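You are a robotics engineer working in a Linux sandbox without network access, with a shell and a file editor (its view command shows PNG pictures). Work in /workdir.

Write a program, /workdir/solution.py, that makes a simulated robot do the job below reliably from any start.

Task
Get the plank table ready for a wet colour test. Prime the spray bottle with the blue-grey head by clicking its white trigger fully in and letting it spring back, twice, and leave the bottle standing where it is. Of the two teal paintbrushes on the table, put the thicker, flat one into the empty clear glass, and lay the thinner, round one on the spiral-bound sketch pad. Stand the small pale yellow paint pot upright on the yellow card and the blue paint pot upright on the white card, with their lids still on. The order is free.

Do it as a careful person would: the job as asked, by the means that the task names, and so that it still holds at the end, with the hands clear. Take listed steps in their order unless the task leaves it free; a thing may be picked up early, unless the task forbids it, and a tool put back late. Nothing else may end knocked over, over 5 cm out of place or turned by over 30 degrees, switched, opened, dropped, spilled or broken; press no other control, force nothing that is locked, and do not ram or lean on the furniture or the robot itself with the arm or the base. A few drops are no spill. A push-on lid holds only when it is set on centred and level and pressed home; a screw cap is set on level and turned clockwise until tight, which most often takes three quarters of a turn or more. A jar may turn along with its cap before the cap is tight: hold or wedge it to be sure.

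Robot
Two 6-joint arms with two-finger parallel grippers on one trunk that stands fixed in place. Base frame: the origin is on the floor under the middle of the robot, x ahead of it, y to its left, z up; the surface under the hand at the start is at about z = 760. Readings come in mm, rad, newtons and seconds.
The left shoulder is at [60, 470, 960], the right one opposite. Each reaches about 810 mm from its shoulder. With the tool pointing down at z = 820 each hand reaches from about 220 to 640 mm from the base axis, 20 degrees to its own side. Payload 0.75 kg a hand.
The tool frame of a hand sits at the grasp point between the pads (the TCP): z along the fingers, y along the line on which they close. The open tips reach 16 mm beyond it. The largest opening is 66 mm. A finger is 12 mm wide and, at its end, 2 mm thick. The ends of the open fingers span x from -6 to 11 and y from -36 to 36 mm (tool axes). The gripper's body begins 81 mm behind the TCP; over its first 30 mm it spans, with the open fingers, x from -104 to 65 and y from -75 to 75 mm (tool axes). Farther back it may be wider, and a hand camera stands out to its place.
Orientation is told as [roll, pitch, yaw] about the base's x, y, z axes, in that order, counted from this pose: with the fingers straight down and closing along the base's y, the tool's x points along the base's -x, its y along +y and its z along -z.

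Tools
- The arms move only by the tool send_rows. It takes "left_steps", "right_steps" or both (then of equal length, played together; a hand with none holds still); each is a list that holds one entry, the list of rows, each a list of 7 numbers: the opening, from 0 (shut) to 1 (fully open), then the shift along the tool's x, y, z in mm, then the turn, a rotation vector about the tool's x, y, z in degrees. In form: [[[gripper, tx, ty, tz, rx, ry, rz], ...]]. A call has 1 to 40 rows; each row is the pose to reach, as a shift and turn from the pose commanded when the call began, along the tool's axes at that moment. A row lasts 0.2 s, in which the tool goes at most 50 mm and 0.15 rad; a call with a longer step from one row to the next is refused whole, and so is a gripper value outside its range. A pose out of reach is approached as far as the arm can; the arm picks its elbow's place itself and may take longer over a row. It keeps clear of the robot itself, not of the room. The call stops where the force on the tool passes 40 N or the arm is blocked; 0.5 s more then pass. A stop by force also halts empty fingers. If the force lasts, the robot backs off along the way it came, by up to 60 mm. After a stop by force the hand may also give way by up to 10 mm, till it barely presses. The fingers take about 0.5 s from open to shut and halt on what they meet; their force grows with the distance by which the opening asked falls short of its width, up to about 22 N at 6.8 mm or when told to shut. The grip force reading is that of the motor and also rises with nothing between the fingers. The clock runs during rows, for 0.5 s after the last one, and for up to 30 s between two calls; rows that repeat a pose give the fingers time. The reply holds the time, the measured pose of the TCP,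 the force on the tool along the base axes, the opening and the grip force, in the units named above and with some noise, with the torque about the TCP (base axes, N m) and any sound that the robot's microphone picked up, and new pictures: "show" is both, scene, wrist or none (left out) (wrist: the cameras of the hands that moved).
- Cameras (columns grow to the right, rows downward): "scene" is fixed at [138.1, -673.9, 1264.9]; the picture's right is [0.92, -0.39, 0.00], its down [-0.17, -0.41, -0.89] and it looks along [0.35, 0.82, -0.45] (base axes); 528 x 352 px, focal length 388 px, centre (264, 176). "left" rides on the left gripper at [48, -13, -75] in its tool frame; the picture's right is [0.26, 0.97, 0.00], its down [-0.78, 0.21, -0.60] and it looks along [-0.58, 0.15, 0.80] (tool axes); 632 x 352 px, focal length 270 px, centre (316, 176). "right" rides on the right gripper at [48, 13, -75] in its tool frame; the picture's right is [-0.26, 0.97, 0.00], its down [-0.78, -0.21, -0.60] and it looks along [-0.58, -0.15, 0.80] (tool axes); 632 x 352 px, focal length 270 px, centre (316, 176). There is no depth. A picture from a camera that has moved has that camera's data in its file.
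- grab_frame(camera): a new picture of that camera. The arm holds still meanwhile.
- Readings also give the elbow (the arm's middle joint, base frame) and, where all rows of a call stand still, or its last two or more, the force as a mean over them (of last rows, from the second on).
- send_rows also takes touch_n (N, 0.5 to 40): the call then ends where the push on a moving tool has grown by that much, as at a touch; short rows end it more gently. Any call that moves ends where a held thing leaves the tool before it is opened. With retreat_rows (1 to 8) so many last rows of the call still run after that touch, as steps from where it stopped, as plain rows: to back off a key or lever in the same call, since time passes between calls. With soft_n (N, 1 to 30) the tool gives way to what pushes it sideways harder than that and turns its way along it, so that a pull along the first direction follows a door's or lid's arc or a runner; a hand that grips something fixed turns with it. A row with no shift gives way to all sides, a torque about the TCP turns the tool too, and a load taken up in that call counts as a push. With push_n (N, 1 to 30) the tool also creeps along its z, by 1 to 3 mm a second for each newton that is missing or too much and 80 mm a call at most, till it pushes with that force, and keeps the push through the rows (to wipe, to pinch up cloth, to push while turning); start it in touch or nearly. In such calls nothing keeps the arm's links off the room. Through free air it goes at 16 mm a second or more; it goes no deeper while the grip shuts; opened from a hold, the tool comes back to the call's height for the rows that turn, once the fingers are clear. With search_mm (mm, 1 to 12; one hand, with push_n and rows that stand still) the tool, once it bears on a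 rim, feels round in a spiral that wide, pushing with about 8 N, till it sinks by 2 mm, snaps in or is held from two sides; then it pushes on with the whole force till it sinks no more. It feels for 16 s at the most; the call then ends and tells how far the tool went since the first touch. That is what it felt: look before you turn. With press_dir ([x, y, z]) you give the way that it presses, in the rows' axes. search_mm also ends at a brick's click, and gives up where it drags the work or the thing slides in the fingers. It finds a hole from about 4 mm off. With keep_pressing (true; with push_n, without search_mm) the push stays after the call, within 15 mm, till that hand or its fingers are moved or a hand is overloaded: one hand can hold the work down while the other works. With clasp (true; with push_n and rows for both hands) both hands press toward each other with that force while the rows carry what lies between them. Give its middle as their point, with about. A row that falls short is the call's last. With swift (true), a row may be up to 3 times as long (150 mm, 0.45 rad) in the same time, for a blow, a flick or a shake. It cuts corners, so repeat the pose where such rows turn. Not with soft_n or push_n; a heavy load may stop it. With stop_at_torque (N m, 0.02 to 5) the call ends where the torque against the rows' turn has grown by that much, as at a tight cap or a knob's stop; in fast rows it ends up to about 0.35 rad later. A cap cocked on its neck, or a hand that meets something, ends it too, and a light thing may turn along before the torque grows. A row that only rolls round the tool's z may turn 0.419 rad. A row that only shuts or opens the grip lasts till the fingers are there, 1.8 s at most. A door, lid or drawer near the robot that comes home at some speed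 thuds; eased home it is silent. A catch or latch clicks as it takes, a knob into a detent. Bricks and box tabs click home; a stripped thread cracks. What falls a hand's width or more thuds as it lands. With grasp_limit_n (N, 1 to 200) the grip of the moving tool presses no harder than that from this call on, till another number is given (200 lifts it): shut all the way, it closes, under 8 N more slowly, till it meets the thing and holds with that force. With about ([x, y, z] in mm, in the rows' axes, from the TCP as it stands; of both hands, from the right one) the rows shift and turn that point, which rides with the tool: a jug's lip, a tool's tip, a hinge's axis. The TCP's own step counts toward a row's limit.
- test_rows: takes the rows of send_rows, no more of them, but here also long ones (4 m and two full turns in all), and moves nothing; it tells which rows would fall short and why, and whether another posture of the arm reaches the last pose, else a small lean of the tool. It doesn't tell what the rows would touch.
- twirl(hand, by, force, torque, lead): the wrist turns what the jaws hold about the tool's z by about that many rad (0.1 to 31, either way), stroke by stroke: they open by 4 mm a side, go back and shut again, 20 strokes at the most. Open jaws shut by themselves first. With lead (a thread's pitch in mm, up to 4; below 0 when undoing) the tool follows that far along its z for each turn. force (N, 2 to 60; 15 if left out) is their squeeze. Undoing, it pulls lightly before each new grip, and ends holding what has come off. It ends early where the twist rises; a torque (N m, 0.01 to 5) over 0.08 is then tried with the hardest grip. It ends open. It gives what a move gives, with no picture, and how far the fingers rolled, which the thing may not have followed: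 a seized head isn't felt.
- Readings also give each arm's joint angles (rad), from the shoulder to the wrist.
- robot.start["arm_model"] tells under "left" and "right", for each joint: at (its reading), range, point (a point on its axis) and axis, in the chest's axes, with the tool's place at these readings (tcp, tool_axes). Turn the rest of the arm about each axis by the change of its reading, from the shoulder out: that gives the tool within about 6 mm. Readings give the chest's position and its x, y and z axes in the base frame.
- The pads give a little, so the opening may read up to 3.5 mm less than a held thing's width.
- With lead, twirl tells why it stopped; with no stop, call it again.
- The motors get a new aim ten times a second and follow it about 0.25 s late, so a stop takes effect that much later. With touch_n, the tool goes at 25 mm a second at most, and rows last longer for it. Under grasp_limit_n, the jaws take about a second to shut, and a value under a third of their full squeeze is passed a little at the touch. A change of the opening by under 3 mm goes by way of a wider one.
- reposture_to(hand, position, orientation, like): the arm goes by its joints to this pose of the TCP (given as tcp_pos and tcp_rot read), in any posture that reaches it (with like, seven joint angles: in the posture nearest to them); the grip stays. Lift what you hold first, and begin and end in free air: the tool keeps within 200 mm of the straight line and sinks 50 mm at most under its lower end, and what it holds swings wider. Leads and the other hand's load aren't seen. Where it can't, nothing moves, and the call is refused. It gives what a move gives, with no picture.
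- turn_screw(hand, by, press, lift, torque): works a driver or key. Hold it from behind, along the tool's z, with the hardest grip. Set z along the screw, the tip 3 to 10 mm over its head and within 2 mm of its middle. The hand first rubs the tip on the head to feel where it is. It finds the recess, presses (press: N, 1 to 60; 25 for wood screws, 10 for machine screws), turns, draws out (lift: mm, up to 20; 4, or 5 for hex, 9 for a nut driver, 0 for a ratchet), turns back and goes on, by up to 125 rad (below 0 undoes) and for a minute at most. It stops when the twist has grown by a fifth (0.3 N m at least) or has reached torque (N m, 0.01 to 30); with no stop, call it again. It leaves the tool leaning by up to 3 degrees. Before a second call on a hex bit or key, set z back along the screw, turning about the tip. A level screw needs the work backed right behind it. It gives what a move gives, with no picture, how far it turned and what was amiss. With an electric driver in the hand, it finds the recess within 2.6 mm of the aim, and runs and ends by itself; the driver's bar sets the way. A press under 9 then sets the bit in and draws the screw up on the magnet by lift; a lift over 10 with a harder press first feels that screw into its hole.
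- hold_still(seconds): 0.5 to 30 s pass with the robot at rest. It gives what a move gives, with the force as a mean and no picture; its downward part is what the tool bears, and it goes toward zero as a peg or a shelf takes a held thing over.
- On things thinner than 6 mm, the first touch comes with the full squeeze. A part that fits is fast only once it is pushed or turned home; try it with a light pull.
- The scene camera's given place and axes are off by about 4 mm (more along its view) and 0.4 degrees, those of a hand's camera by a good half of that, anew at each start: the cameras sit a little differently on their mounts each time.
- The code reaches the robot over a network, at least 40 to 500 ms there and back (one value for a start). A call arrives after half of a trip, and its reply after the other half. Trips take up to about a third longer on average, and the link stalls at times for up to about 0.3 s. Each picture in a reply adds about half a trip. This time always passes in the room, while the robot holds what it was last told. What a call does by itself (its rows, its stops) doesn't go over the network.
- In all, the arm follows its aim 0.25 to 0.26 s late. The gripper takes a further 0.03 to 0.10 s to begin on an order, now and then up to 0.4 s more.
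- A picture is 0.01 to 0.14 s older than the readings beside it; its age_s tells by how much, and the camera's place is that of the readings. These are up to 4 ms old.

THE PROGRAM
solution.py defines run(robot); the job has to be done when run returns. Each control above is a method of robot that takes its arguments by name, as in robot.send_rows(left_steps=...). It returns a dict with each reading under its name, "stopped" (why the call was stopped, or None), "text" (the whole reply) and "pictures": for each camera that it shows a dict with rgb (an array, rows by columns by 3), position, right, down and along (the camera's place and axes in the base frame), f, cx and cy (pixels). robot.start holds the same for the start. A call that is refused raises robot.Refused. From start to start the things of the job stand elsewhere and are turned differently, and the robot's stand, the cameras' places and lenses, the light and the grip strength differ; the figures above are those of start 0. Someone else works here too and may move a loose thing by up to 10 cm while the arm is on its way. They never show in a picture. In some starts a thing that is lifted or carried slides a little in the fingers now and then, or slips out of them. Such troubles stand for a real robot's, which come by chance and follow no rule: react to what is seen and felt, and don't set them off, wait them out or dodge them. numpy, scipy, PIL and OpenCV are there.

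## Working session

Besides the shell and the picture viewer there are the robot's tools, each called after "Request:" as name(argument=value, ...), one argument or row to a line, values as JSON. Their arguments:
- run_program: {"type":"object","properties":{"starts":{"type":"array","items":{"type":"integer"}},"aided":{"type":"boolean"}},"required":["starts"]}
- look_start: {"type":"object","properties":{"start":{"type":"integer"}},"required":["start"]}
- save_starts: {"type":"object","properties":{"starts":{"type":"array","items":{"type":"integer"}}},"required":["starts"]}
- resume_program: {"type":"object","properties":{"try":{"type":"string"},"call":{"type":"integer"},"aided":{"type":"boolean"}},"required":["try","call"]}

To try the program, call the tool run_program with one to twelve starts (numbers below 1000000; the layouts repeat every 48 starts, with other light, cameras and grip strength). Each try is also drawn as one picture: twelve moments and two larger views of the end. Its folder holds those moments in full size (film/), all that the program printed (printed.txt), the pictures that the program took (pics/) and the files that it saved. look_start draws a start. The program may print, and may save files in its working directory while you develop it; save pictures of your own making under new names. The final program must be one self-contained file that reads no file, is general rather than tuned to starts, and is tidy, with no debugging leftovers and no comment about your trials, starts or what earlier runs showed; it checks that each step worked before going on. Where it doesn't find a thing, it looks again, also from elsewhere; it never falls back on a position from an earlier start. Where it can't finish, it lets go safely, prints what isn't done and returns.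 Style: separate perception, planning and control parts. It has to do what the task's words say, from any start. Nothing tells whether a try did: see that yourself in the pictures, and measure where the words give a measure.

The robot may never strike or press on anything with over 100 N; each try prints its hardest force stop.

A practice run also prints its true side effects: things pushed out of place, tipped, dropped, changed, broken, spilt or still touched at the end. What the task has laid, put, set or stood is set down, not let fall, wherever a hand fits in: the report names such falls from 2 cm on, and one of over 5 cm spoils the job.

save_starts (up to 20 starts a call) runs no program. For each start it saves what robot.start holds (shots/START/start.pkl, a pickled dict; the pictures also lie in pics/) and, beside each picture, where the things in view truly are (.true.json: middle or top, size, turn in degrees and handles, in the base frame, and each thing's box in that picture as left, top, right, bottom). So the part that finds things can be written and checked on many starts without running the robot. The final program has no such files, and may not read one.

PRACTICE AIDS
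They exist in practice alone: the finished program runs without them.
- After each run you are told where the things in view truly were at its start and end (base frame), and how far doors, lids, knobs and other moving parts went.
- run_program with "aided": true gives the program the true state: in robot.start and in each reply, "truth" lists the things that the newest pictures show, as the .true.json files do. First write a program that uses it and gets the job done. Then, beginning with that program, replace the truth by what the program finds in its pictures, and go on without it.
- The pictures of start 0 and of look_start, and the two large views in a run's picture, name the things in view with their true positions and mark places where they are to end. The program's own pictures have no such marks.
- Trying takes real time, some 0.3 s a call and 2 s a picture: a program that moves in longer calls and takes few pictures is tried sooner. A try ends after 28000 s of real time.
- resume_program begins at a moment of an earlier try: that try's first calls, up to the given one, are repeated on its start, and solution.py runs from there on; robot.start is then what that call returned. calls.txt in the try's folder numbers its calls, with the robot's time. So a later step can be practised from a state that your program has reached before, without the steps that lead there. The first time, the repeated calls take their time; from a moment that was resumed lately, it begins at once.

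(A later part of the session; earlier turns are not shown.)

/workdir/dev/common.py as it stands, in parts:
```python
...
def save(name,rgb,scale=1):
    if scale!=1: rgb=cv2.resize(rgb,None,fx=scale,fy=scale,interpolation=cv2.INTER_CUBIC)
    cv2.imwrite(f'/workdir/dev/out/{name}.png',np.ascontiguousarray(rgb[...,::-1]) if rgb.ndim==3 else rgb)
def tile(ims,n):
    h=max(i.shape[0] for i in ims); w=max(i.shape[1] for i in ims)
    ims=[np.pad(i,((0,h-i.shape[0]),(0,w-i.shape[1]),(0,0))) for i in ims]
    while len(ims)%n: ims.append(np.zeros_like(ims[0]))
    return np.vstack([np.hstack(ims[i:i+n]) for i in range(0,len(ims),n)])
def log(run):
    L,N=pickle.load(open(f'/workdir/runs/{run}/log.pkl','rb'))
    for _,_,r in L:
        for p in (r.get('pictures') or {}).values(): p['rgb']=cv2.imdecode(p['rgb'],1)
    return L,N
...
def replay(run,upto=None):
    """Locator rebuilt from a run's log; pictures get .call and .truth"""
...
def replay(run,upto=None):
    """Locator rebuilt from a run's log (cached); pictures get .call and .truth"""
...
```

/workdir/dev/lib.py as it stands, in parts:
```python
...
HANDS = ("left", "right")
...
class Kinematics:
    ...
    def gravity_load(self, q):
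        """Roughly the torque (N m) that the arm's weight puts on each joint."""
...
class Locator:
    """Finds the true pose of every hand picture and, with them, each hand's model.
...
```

View /workdir/runs/008_start8/film.png

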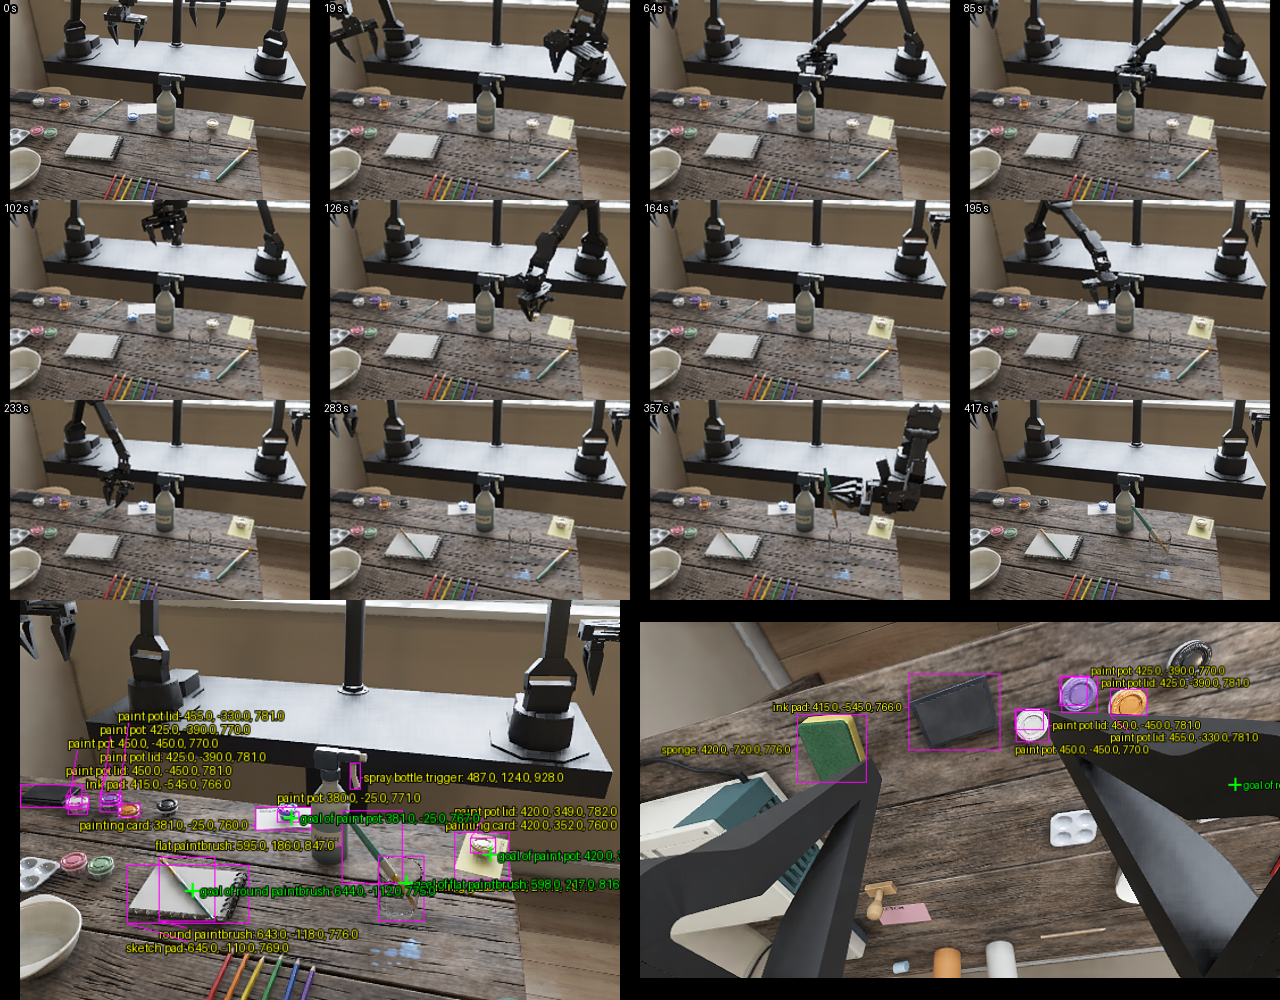

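```bash
cd /workdir; cat > dev/t1.py <<'E'
import sys; sys.path.insert(0,'dev')
from common import *
L,N=log('008_start8')
for c in (47,53,63,71,77,84):
    print(c,[(t['name'],t['centre'],{k:v for k,v in t.items() if k not in('name','centre','box')}) for t in L[c][2].get('truth',[]) if 'pot' in t['name'] and abs(t['centre'][1]-(300 if c<70 else -30))<80])
for c in (49,50,51,52,58,59): print(c,L[c][2]['text'][:900].replace('\n',' | '))
save('a',tile([list(L[c][2]['pictures'].values())[0]['rgb'] for c in (47,53,71,77)],2))
E
python dev/t1.py; grep -h "!!" runs/*/dbg.txt runs/*/printed.txt | grep -v click
```

```text
47 [('paint pot', [450.0, 250.0, 770.0], {'size': [42.0, 40.0, 21.0], 'yaw': 90.0, 'tilt': 0, 'foot_top_z': [760.0, 781.0]}), ('paint pot lid', [450.0, 250.0, 781.0], {'size': [42.0, 42.0, 5.0], 'yaw': 90.0, 'tilt': 0, 'foot_top_z': [778.0, 784.0]})]
53 [('paint pot', [424.0, 348.0, 808.0], {'size': [42.0, 40.0, 21.0], 'yaw': 114.0, 'tilt': 2, 'foot_top_z': [797.0, 819.0]}), ('paint pot lid', [424.0, 348.0, 819.0], {'size': [42.0, 42.0, 5.0], 'yaw': 114.0, 'tilt': 2, 'foot_top_z': [815.0, 822.0]})]
63 [('paint pot', [420.0, 349.0, 771.0], {'size': [42.0, 40.0, 21.0], 'yaw': 114.0, 'tilt': 0, 'foot_top_z': [760.0, 781.0]}), ('paint pot lid', [420.0, 349.0, 782.0], {'size': [42.0, 42.0, 5.0], 'yaw': 113.0, 'tilt': 0, 'foot_top_z': [779.0, 784.0]})]
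71 [('paint pot', [470.0, -40.0, 770.0], {'size': [42.0, 40.0, 21.0], 'yaw': 90.0, 'tilt': 0, 'foot_top_z': [760.0, 781.0]}), ('paint pot lid', [470.0, -40.0, 781.0], {'size': [42.0, 42.0, 5.0], 'yaw': 90.0, 'tilt': 0, 'foot_top_z': [778.0, 784.0]})]
77 [('paint pot', [382.0, -24.0, 803.0], {'size': [42.0, 40.0, 21.0], 'yaw': 94.0, 'tilt': 0, 'foot_top_z': [792.0, 814.0]}), ('paint pot lid', [381.0, -24.0, 814.0], {'size': [42.0, 42.0, 5.0], 'yaw': 94.0, 'tilt': 0, 'foot_top_z': [811.0, 817.0]})]
84 [('paint pot', [380.0, -25.0, 771.0], {'size': [42.0, 40.0, 21.0], 'yaw': 94.0, 'tilt': 0, 'foot_top_z': [760.0, 781.0]}), ('paint pot lid', [380.0, -25.0, 781.0], {'size': [42.0, 42.0, 5.0], 'yaw': 94.0, 'tilt': 0, 'foot_top_z': [779.0, 784.0]})]
49 time_s: 119.6 | left_tcp_pos: [445.4, 250.8, 778.7] | left_tcp_rot: [-0.007, -0.023, -2.091] | left_force: [-12.3, 7.1, 2.5] | left_mean force: [-12.07, 6.99, 2.96] | left_wrist_torque: [-0.19, -0.23, 0.0] | left_opening: 66.1 | left_grasp_force: 0.0 | left_joint angles: [0.508, 0.597, 0.0, 1.686, 0.03, 0.866, -1.602] | left_elbow: [247.0, 362.9, 1175.1] | right_tcp_pos: [341.1, -516.0, 1061.3] | right_tcp_rot: [0.035, -0.052, 0.016] | right_force: [1.5, -1.2, -0.6] | right_mean force: [1.7, -0.53, 0.28] | right_wrist_torque: [-0.04, -0.02, -0.04] | right_opening: 65.9 | right_grasp_force: 0.1 | right_joint angles: [-0.194, -0.274, 0.0, 1.859, 0.044, 1.513, -0.211] | right_elbow: [39.6, -464.3, 1265.6] | left joints allow a turn about the tool's z of: [1.396, -4.538] | chest position: [-0.0, 0.1, 960.1] | chest axes: [[1.0, 0.0, 0.0], [0.0, 1.0, 0.0], [0.0, 0.0, 1.0]]
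50 time_s: 122.8 | left_tcp_pos: [445.6, 250.5, 778.6] | left_tcp_rot: [-0.009, -0.023, -2.091] | left_force: [-11.7, 7.1, 3.0] | left_mean force: [-12.35, 7.17, 2.59] | left_wrist_torque: [-0.19, -0.29, 0.01] | left_opening: 38.1 | left_grasp_force: 26.7 | left_joint angles: [0.508, 0.599, 0.0, 1.682, 0.03, 0.869, -1.602] | left_elbow: [251.1, 364.6, 1174.5] | right_tcp_pos: [341.1, -516.0, 1061.4] | right_tcp_rot: [0.035, -0.052, 0.016] | right_force: [1.2, -0.3, 0.1] | right_mean force: [1.44, -0.23, -0.14] | right_wrist_torque: [-0.01, -0.01, -0.03] | right_opening: 65.9 | right_grasp_force: 0.1 | right_joint angles: [-0.194, -0.274, 0.0, 1.859, 0.044, 1.513, -0.211] | right_elbow: [39.6, -464.3, 1265.6] | left joints allow a turn about the tool's z of: [1.396, -4.538] | chest position: [-0.0, 0.1, 960.1] | chest axes: [[1.0, 0.0, 0.0], [0.0, 1.0, 0.0], [0.0, 0.0, 1.0]]
51 time_s: 125.9 | left_tcp_pos: [448.1, 248.9, 813.8] | left_tcp_rot: [0.0, -0.024, -2.093] | left_force: [-1.3, 1.2, -9.2] | left_mean force: [-1.96, 1.48, -9.35] | left_wrist_torque: [-0.16, -0.43, -0.02] | left_opening: 38.1 | left_grasp_force: 26.8 | left_joint angles: [0.508, 0.531, 0.0, 1.665, 0.03, 0.946, -1.604] | left_elbow: [237.2, 372.0, 1185.5] | right_tcp_pos: [341.1, -516.0, 1061.4] | right_tcp_rot: [0.035, -0.052, 0.016] | right_force: [1.2, -0.5, -1.0] | right_mean force: [1.32, 0.26, 0.09] | right_wrist_torque: [0.03, -0.04, -0.04] | right_opening: 65.9 | right_grasp_force: 0.1 | right_joint angles: [-0.194, -0.274, 0.0, 1.859, 0.044, 1.513, -0.211] | right_elbow: [36.7, -464.1, 1264.3] | left joints allow a turn about the tool's z of: [1.396, -4.538] | chest position: [-0.0, 0.1, 960.1] | chest axes: [[1.0, 0.0, 0.0], [0.0, 1.0, 0.0], [0.0, 0.0, 1.0]] | heard: pop
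52 time_s: 129.1 | left_tcp_pos: [423.1, 346.5, 816.2] | left_tcp_rot: [0.011, -0.018, -1.743] | left_force: [14.4, -5.6, -4.0] | left_mean force: [14.77, -5.47, -5.01] | left_wrist_torque: [0.08, 0.42, 0.03] | left_opening: 38.1 | left_grasp_force: 26.9 | left_joint angles: [0.319, 0.36, 0.0, 1.958, 0.021, 0.812, -1.44] | left_elbow: [211.3, 419.2, 1219.8] | right_tcp_pos: [341.1, -516.0, 1061.5] | right_tcp_rot: [0.035, -0.052, 0.016] | right_force: [1.3, -0.1, 0.0] | right_mean force: [1.65, -0.25, -0.37] | right_wrist_torque: [0.03, 0.0, -0.04] | right_opening: 65.9 | right_grasp_force: 0.0 | right_joint angles: [-0.194, -0.274, 0.0, 1.859, 0.044, 1.513, -0.211] | right_elbow: [36.7, -464.1, 1264.3] | left joints allow a turn about the tool's z of: [1.571, -4.363] | chest position: [-0.0, 0.1, 960.1] | chest axes: [[1.0, 0.0, 0.0], [0.0, 1.0, 0.0], [0.0, 0.0, 1.0]]
58 time_s: 139.5 | left_tcp_pos: [419.2, 348.5, 778.9] | left_tcp_rot: [-0.002, -0.021, -1.745] | left_force: [-7.7, 2.6, 8.4] | left_mean force: [-8.27, 2.47, 9.31] | left_wrist_torque: [0.08, 0.53, 0.07] | left_opening: 38.1 | left_grasp_force: 25.8 | left_joint angles: [0.316, 0.443, 0.0, 1.984, 0.03, 0.712, -1.452] | left_elbow: [234.4, 414.1, 1206.9] | right_tcp_pos: [341.2, -516.1, 1061.8] | right_tcp_rot: [0.033, -0.054, 0.016] | right_force: [0.7, 0.0, 0.5] | right_mean force: [0.9, -0.45, -0.13] | right_wrist_torque: [-0.04, -0.02, -0.03] | right_opening: 65.9 | right_grasp_force: 0.1 | right_joint angles: [-0.194, -0.276, 0.0, 1.859, 0.044, 1.513, -0.211] | right_elbow: [36.7, -464.1, 1264.3] | left joints allow a turn about the tool's z of: [1.571, -4.538] | chest position: [-0.1, 0.1, 960.1] | chest axes: [[1.0, 0.0, 0.0001], [0.0, 1.0, 0.0], [-0.0001, 0.0, 1.0]]
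59 time_s: 142.9 | left_tcp_pos: [419.3, 348.5, 778.9] | left_tcp_rot: [0.0, -0.016, -1.749] | left_force: [2.7, -0.7, 1.3] | left_mean force: [0.55, 0.44, 0.97] | left_wrist_torque: [0.03, 0.33, 0.03] | left_opening: 66.0 | left_grasp_force: 0.1 | left_joint angles: [0.318, 0.443, 0.0, 1.984, 0.023, 0.712, -1.449] | left_elbow: [234.4, 414.1, 1206.9] | right_tcp_pos: [341.2, -516.1, 1061.8] | right_tcp_rot: [0.033, -0.054, 0.016] | right_force: [1.1, -0.7, 0.0] | right_mean force: [1.14, -0.07, 0.01] | right_wrist_torque: [-0.01, 0.0, -0.05] | right_opening: 65.9 | right_grasp_force: 0.1 | right_joint angles: [-0.194, -0.276, 0.0, 1.859, 0.044, 1.513, -0.211] | right_elbow: [36.7, -464.1, 1264.3] | left joints allow a turn about the tool's z of: [1.571, -4.538] | chest position: [-0.0, 0.1, 960.1] | chest axes: [[1.0, 0.0, 0.0], [0.0, 1.0, 0.0], [0.0, 0.0, 1.0]] | heard: snap
[51] !! t=125.9 stopped=None heard=pop
[59] !! t=142.9 stopped=None heard=snap
```

View /workdir/dev/out/a.png

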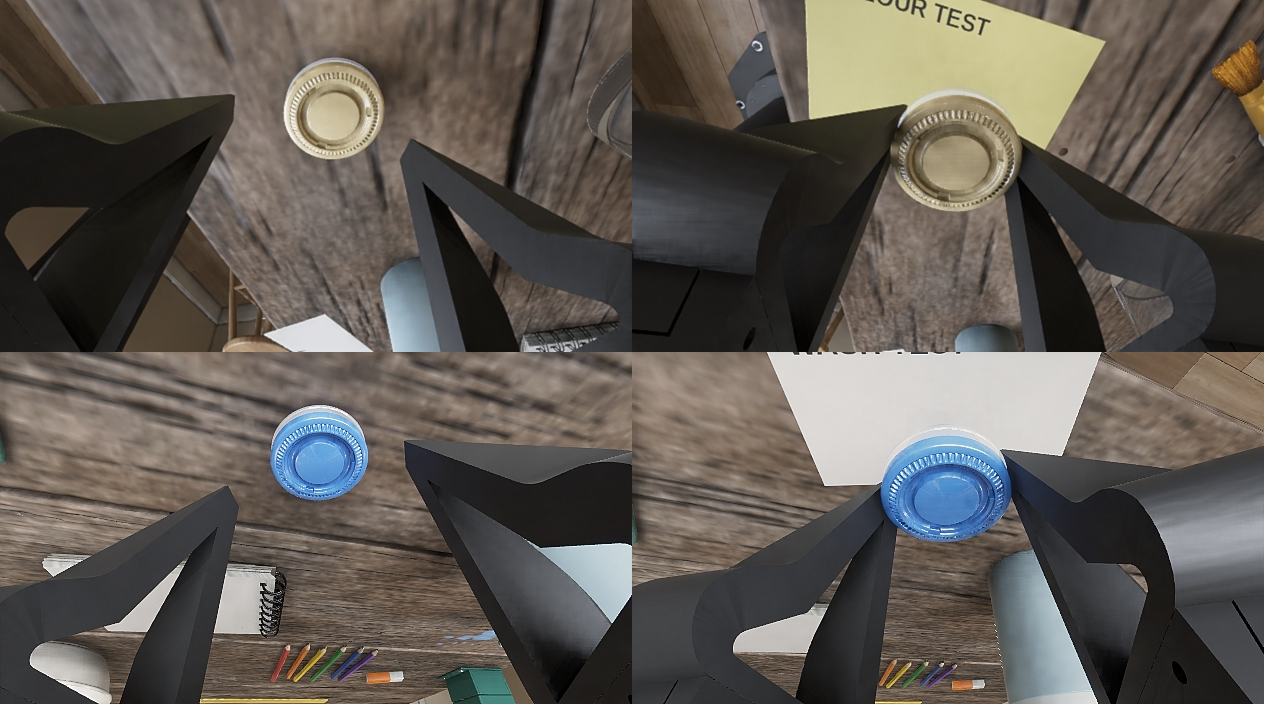

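```bash
cd /workdir; cat > dev/t1.py <<'E'
import sys; sys.path.insert(0,'dev')
from common import *; import lib; from lib import *
loc,L,N=replay('008_start8')
ims=[]
for p in loc.pictures:
    if 113<=p.call<=128 or p.call==141:
        print(p.call,[(t['name'],t['centre'],t.get('yaw'),t.get('tilt'),t.get('foot_top_z')) for t in p.truth if 'flat' in t['name']])
        im=p.rgb.copy(); im[~p.free]=im[~p.free]*0.8+np.uint8([40,0,0]); ims.append(im)
save('a',tile(ims[1:5],2))
E
python dev/t1.py
```

```text
113 [('flat paintbrush', [620.0, 328.0, 767.0], -32.0, 2, [757.0, 777.0])]
115 [('flat paintbrush', [620.0, 328.0, 767.0], -32.0, 2, [757.0, 777.0])]
124 [('flat paintbrush', [597.0, 185.0, 940.0], -89.0, 71, [848.0, 1032.0])]
127 [('flat paintbrush', [598.0, 185.0, 940.0], -89.0, 71, [849.0, 1032.0])]
141 [('flat paintbrush', [597.0, 188.0, 952.0], -89.0, 79, [858.0, 1046.0])]
```

View /workdir/dev/out/a.png

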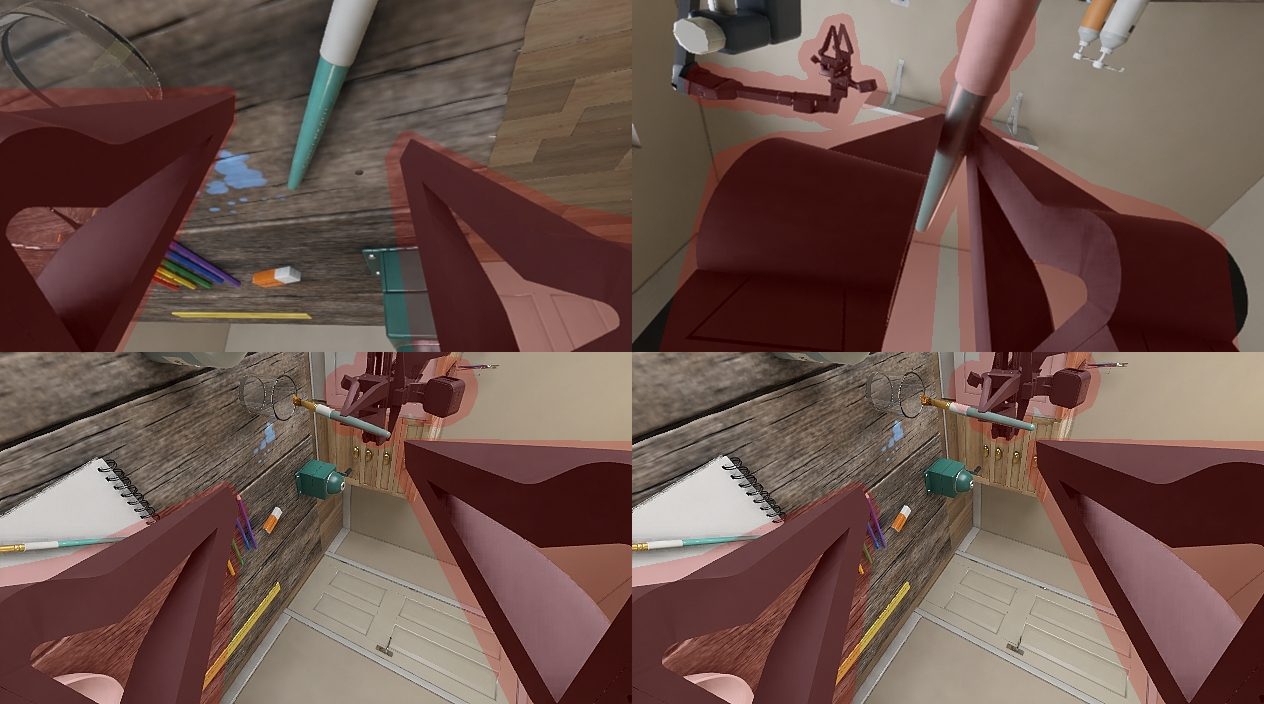

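```bash
cd /workdir; cat > dev/t1.py <<'E'
import sys; sys.path.insert(0,'dev')
from common import *
np.set_printoptions(precision=0)
L,N=log('008_start8')
for n in N:
    if n[1]=='move' and (68<=n[0]<=79 or 112<=n[0]<=123 or 46<=n[0]<=58):
        c,_,h,dq,way,lag,err,touch,load,speed,q,tab=n
        print(c,'dq',dq[:5]*1000,'way',way[:5],'lag',lag[:5]*1000,'err',err[:5]*1000,touch,'tab-',tab[0,:3]*1000,'tab+',tab[1,:3]*1000)
E
python dev/t1.py
```

```text
46 dq [   6.   56.   38.  -11. -100.] way [ 1.  1.  1. -1. -1.] lag [-2.  5.  2.  4.  3.] err [-3. -0. 12. -1. -6.] False tab- [ 1. 44. 10.] tab+ [  0.   6. -10.]
48 dq [  3.  58.   1.   1. -65.] way [ 1.  1.  1.  1. -1.] lag [-0.  1.  8. -0. -6.] err [ 1. -5.  6.  3. -8.] False tab- [ 1. 44. 10.] tab+ [-2.  5.  2.]
49 dq [-1. 15. -4. -3. -4.] way [-1.  1. -1. -1. -1.] lag [ 2.  4. 15.  1. -4.] err [ 1.  3.  4. -2.  2.] True tab- [ 1. 44. 10.] tab+ [-0.  1.  8.]
51 dq [ -1. -70. -13.   2.  72.] way [-1. -1. -1.  1.  1.] lag [ 2. 46.  4. -1.  5.] err [ 1.  2. -6. -1.  7.] False tab- [ 1. 44. 10.] tab+ [-0.  1.  8.]
52 dq [ 191. -164.  309.    1. -148.] way [ 1. -1.  1.  1. -1.] lag [-4. 35. -5.  6.  4.] err [ -4.  -9. -13.   6.  10.] False tab- [ 2. 44.  4.] tab+ [-0.  1.  8.]
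54 dq [  4.  71.  23. -10. -85.] way [ 1.  1.  1. -1. -1.] lag [-2.  1.  2.  3.  1.] err [ 1.  0.  7. -0. -3.] False tab- [ 2. 35.  4.] tab+ [-4.  1. -5.]
55 dq [-1. -0. -7.  0.  3.] way [-1.  0. -1.  0.  1.] lag [ 2.  4.  7. -0.  3.] err [ 0.  4.  4. -4. -2.] False tab- [ 2. 35.  4.] tab+ [-2.  1.  2.]
56 dq [-0. -4. -4.  4.  2.] way [ 0. -1. -1.  1.  1.] lag [-3. 38.  8.  1.  2.] err [-4.  3.  1. -4. -2.] False tab- [ 2. 35.  7.] tab+ [-2.  1.  2.]
57 dq [ 4. -3. -1.  4.  2.] way [ 1. -1.  0.  1.  1.] lag [-3. 37.  9. -5. -3.] err [-1. -1.  2. -6. -5.] False tab- [ 2. 38.  8.] tab+ [-2.  1.  2.]
58 dq [  1.  19.  -0.   6. -15.] way [ 0.  1.  0.  1. -1.] lag [-2. -3.  6. -5. 10.] err [ 1. -3. -3. -0.  9.] True tab- [ 2. 37.  8.] tab+ [-3.  1.  2.]
68 dq [1015. 1051. -770.  -73. -439.] way [ 1.  1. -1. -1. -1.] lag [-2. 11.  7.  2.  3.] err [1. 1. 1. 2. 1.] False tab- [ 2. 24.  6.] tab+ [-4. 10. -0.]
70 dq [ -2.  80. -34.   0. -48.] way [-1.  1. -1.  0. -1.] lag [ 0. 13.  3.  1. 14.] err [-2.  2. -4. -1. 10.] False tab- [ 2. 24.  7.] tab+ [-2. 11. -0.]
72 dq [ -1.  66. -28.  -0. -46.] way [-1.  1. -1.  0. -1.] lag [ 0.  9.  5.  4. 13.] err [ 1. -3.  2.  3. -1.] False tab- [ 0. 24.  3.] tab+ [-2. 13. -0.]
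73 dq [-1. 16. -9. -4. -4.] way [-1.  1. -1. -1. -1.] lag [ 1.  8.  6.  1. 14.] err [ 1. -1.  1.  0.  1.] True tab- [ 0. 24.  5.] tab+ [-2.  9. -0.]
75 dq [  0. -50. -18.  -2.  79.] way [ 0. -1. -1. -1.  1.] lag [-1. 51. 14.  3. -9.] err [-1. 27. 10.  2. -3.] False tab- [ 0. 24.  5.] tab+ [-2.  9. -0.]
76 dq [ 144. -186.  298.  -30. -139.] way [ 1.  1.  1. -1. -1.] lag [-1.  6.  1. -1.  4.] err [ 1. -3.  1. -4. -9.] False tab- [ 0. 44. 14.] tab+ [-2.  9. -0.]
78 dq [ -1.  47.  11.  -0. -48.] way [ 0.  1.  1.  0. -1.] lag [-1.  5. -2. -2.  6.] err [ 1. -1. -3. -1.  2.] False tab- [ 0. 44. 14.] tab+ [-1.  6.  1.]
79 dq [ -1.  14.   5.  -0. -16.] way [-1.  1.  1.  0. -1.] lag [ 1.  0.  3. -2. -1.] err [ 1. -5.  4.  1. -7.] True tab- [ 0. 44. 14.] tab+ [-1.  5. -2.]
112 dq [-403. 1020. -691. -102. -542.] way [-1.  1. -1. -1. -1.] lag [ 2.  7. 15.  1.  8.] err [-1.  3. -6. -0.  7.] False tab- [ 3. 21. 21.] tab+ [1. 4. 2.]
114 dq [ -2.  73. -17.  -2. -61.] way [-1.  1. -1. -1. -1.] lag [ 3.  5. 17. -2.  2.] err [ 2. -2.  3. -2. -6.] False tab- [ 2. 21. 15.] tab+ [1. 7. 2.]
117 dq [ -6.  68. -34.  -0. -27.] way [-1.  1. -1.  0. -1.] lag [ 2.  2. 25. -2. -4.] err [ 0. -3.  8.  1. -6.] False tab- [ 3. 21. 17.] tab+ [1. 5. 2.]
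118 dq [ -1.  16. -16.  -1.   1.] way [ 0.  1. -1.  0.  1.] lag [ 2.  7. 15. -0. -4.] err [ 0.  5. -9.  3.  5.] True tab- [ 2. 21. 25.] tab+ [1. 2. 2.]
120 dq [  1. -61.   3.   4.  58.] way [ 1. -1.  1.  1.  1.] lag [-0. 50.  4. -0. -5.] err [-2. 30.  2.  3.  4.] False tab- [ 2. 21. 25.] tab+ [1. 2. 2.]
123 dq [   83.    -5.    24. -1485.   456.] way [ 1.  1.  1. -1.  1.] lag [-1. 11.  7.  7. -6.] err [-1.  9.  3. 10. -2.] False tab- [ 2. 44. 25.] tab+ [-0.  2.  4.]
```

```bash
cd /workdir; cat > dev/lag.py <<'E'
import sys; sys.path.insert(0,'dev')
from common import *; import lib; from lib import *
np.set_printoptions(precision=1)
for run in sys.argv[1:]:
    L,N=log(run); loc=Locator(L[0][2])
    for h in HANDS:
        K=loc.models[h].kinematics
        M=[n for n in N if n[1]=='move' and n[2]==h and not n[7]]
        for j in (0,1,2,4):
            out=''
            for w in (-1,1):
                D=np.array([(K.gravity_load(n[10])[j],n[5][j]*1000,n[9]) for n in M if n[4][j]==w and abs(n[3][j])>0.015])
                if len(D)<4: continue
                A=np.c_[np.ones(len(D)),D[:,0]]; c=np.linalg.lstsq(A,D[:,1],rcond=None)[0]
                out+=f' | way {w} n={len(D)} load {D[:,0].min():.1f}..{D[:,0].max():.1f} fit {c} sd {np.std(D[:,1]):.1f}->{np.std(A@c-D[:,1]):.1f}'
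            print(run,h,j,out)
E
python dev/lag.py 008_start8 008_start0
```

```text
008_start8 left 0  | way -1 n=8 load 0.0..0.0 fit [2. 0.] sd 1.1->1.1 | way 1 n=17 load 0.0..0.0 fit [-1.8  0. ] sd 1.4->1.4
008_start8 left 1  | way -1 n=11 load 3.6..9.5 fit [3.1 4.9] sd 9.9->4.3 | way 1 n=18 load 6.1..9.5 fit [-7.3  1.5] sd 3.2->2.8
008_start8 left 2  | way -1 n=15 load 3.0..4.1 fit [8.  2.1] sd 4.8->4.7 | way 1 n=12 load 2.6..4.0 fit [-13.8   4.7] sd 5.8->5.2
008_start8 left 4  | way -1 n=17 load -0.4..0.3 fit [2.4 6.5] sd 4.5->4.2 | way 1 n=17 load -0.4..0.3 fit [-4.9  2.7] sd 3.9->3.9
008_start8 right 0  | way -1 n=14 load 0.0..0.0 fit [1.3 0. ] sd 2.1->2.1 | way 1 n=9 load 0.0..0.0 fit [-2.2  0. ] sd 1.2->1.2
008_start8 right 1  | way -1 n=13 load 3.6..9.6 fit [11.5  4.4] sd 10.9->2.8 | way 1 n=17 load 6.2..9.9 fit [-16.8   2.8] sd 4.1->2.8
008_start8 right 2  | way -1 n=13 load 2.9..4.3 fit [9.8 0.2] sd 5.9->5.9 | way 1 n=13 load 3.1..4.0 fit [-3.5  0.3] sd 3.0->3.0
008_start8 right 4  | way -1 n=17 load -0.1..0.3 fit [ 4.5 10.6] sd 4.9->4.7 | way 1 n=11 load -0.1..0.2 fit [-2.8 -1. ] sd 3.1->3.1
008_start0 left 0  | way -1 n=12 load 0.0..0.0 fit [2.8 0. ] sd 1.6->1.6 | way 1 n=13 load 0.0..0.0 fit [-2.4  0. ] sd 1.8->1.8
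008_start0 left 1  | way -1 n=13 load 3.6..8.0 fit [8.9 4.6] sd 7.5->2.3 | way 1 n=18 load 5.9..8.4 fit [-17.7   2.8] sd 3.2->1.8
008_start0 left 2  | way -1 n=12 load 3.1..4.2 fit [16.6 -0.3] sd 3.4->3.4 | way 1 n=15 load 2.8..4.0 fit [-12.1   3.4] sd 4.3->4.0
008_start0 left 4  | way -1 n=18 load -0.3..0.3 fit [4.9 1.8] sd 3.6->3.6 | way 1 n=13 load -0.3..0.1 fit [-4.7  0.7] sd 3.1->3.1
008_start0 right 0  | way -1 n=11 load 0.0..0.0 fit [1.7 0. ] sd 2.4->2.4 | way 1 n=5 load 0.0..0.0 fit [-2.7  0. ] sd 3.3->3.3
008_start0 right 1  | way -1 n=10 load 3.6..9.7 fit [14.   3.8] sd 8.8->1.6 | way 1 n=13 load 6.0..10.4 fit [-2.2  0.7] sd 3.5->3.3
008_start0 right 2  | way -1 n=6 load 3.5..4.2 fit [31. -6.] sd 3.1->2.8 | way 1 n=14 load 2.8..4.2 fit [10.2 -2.3] sd 4.3->4.2
008_start0 right 4  | way -1 n=15 load -0.2..0.4 fit [ 2.7 13.1] sd 4.8->3.9 | way 1 n=9 load -0.1..0.3 fit [-2.9 11.1] sd 2.8->2.4
```

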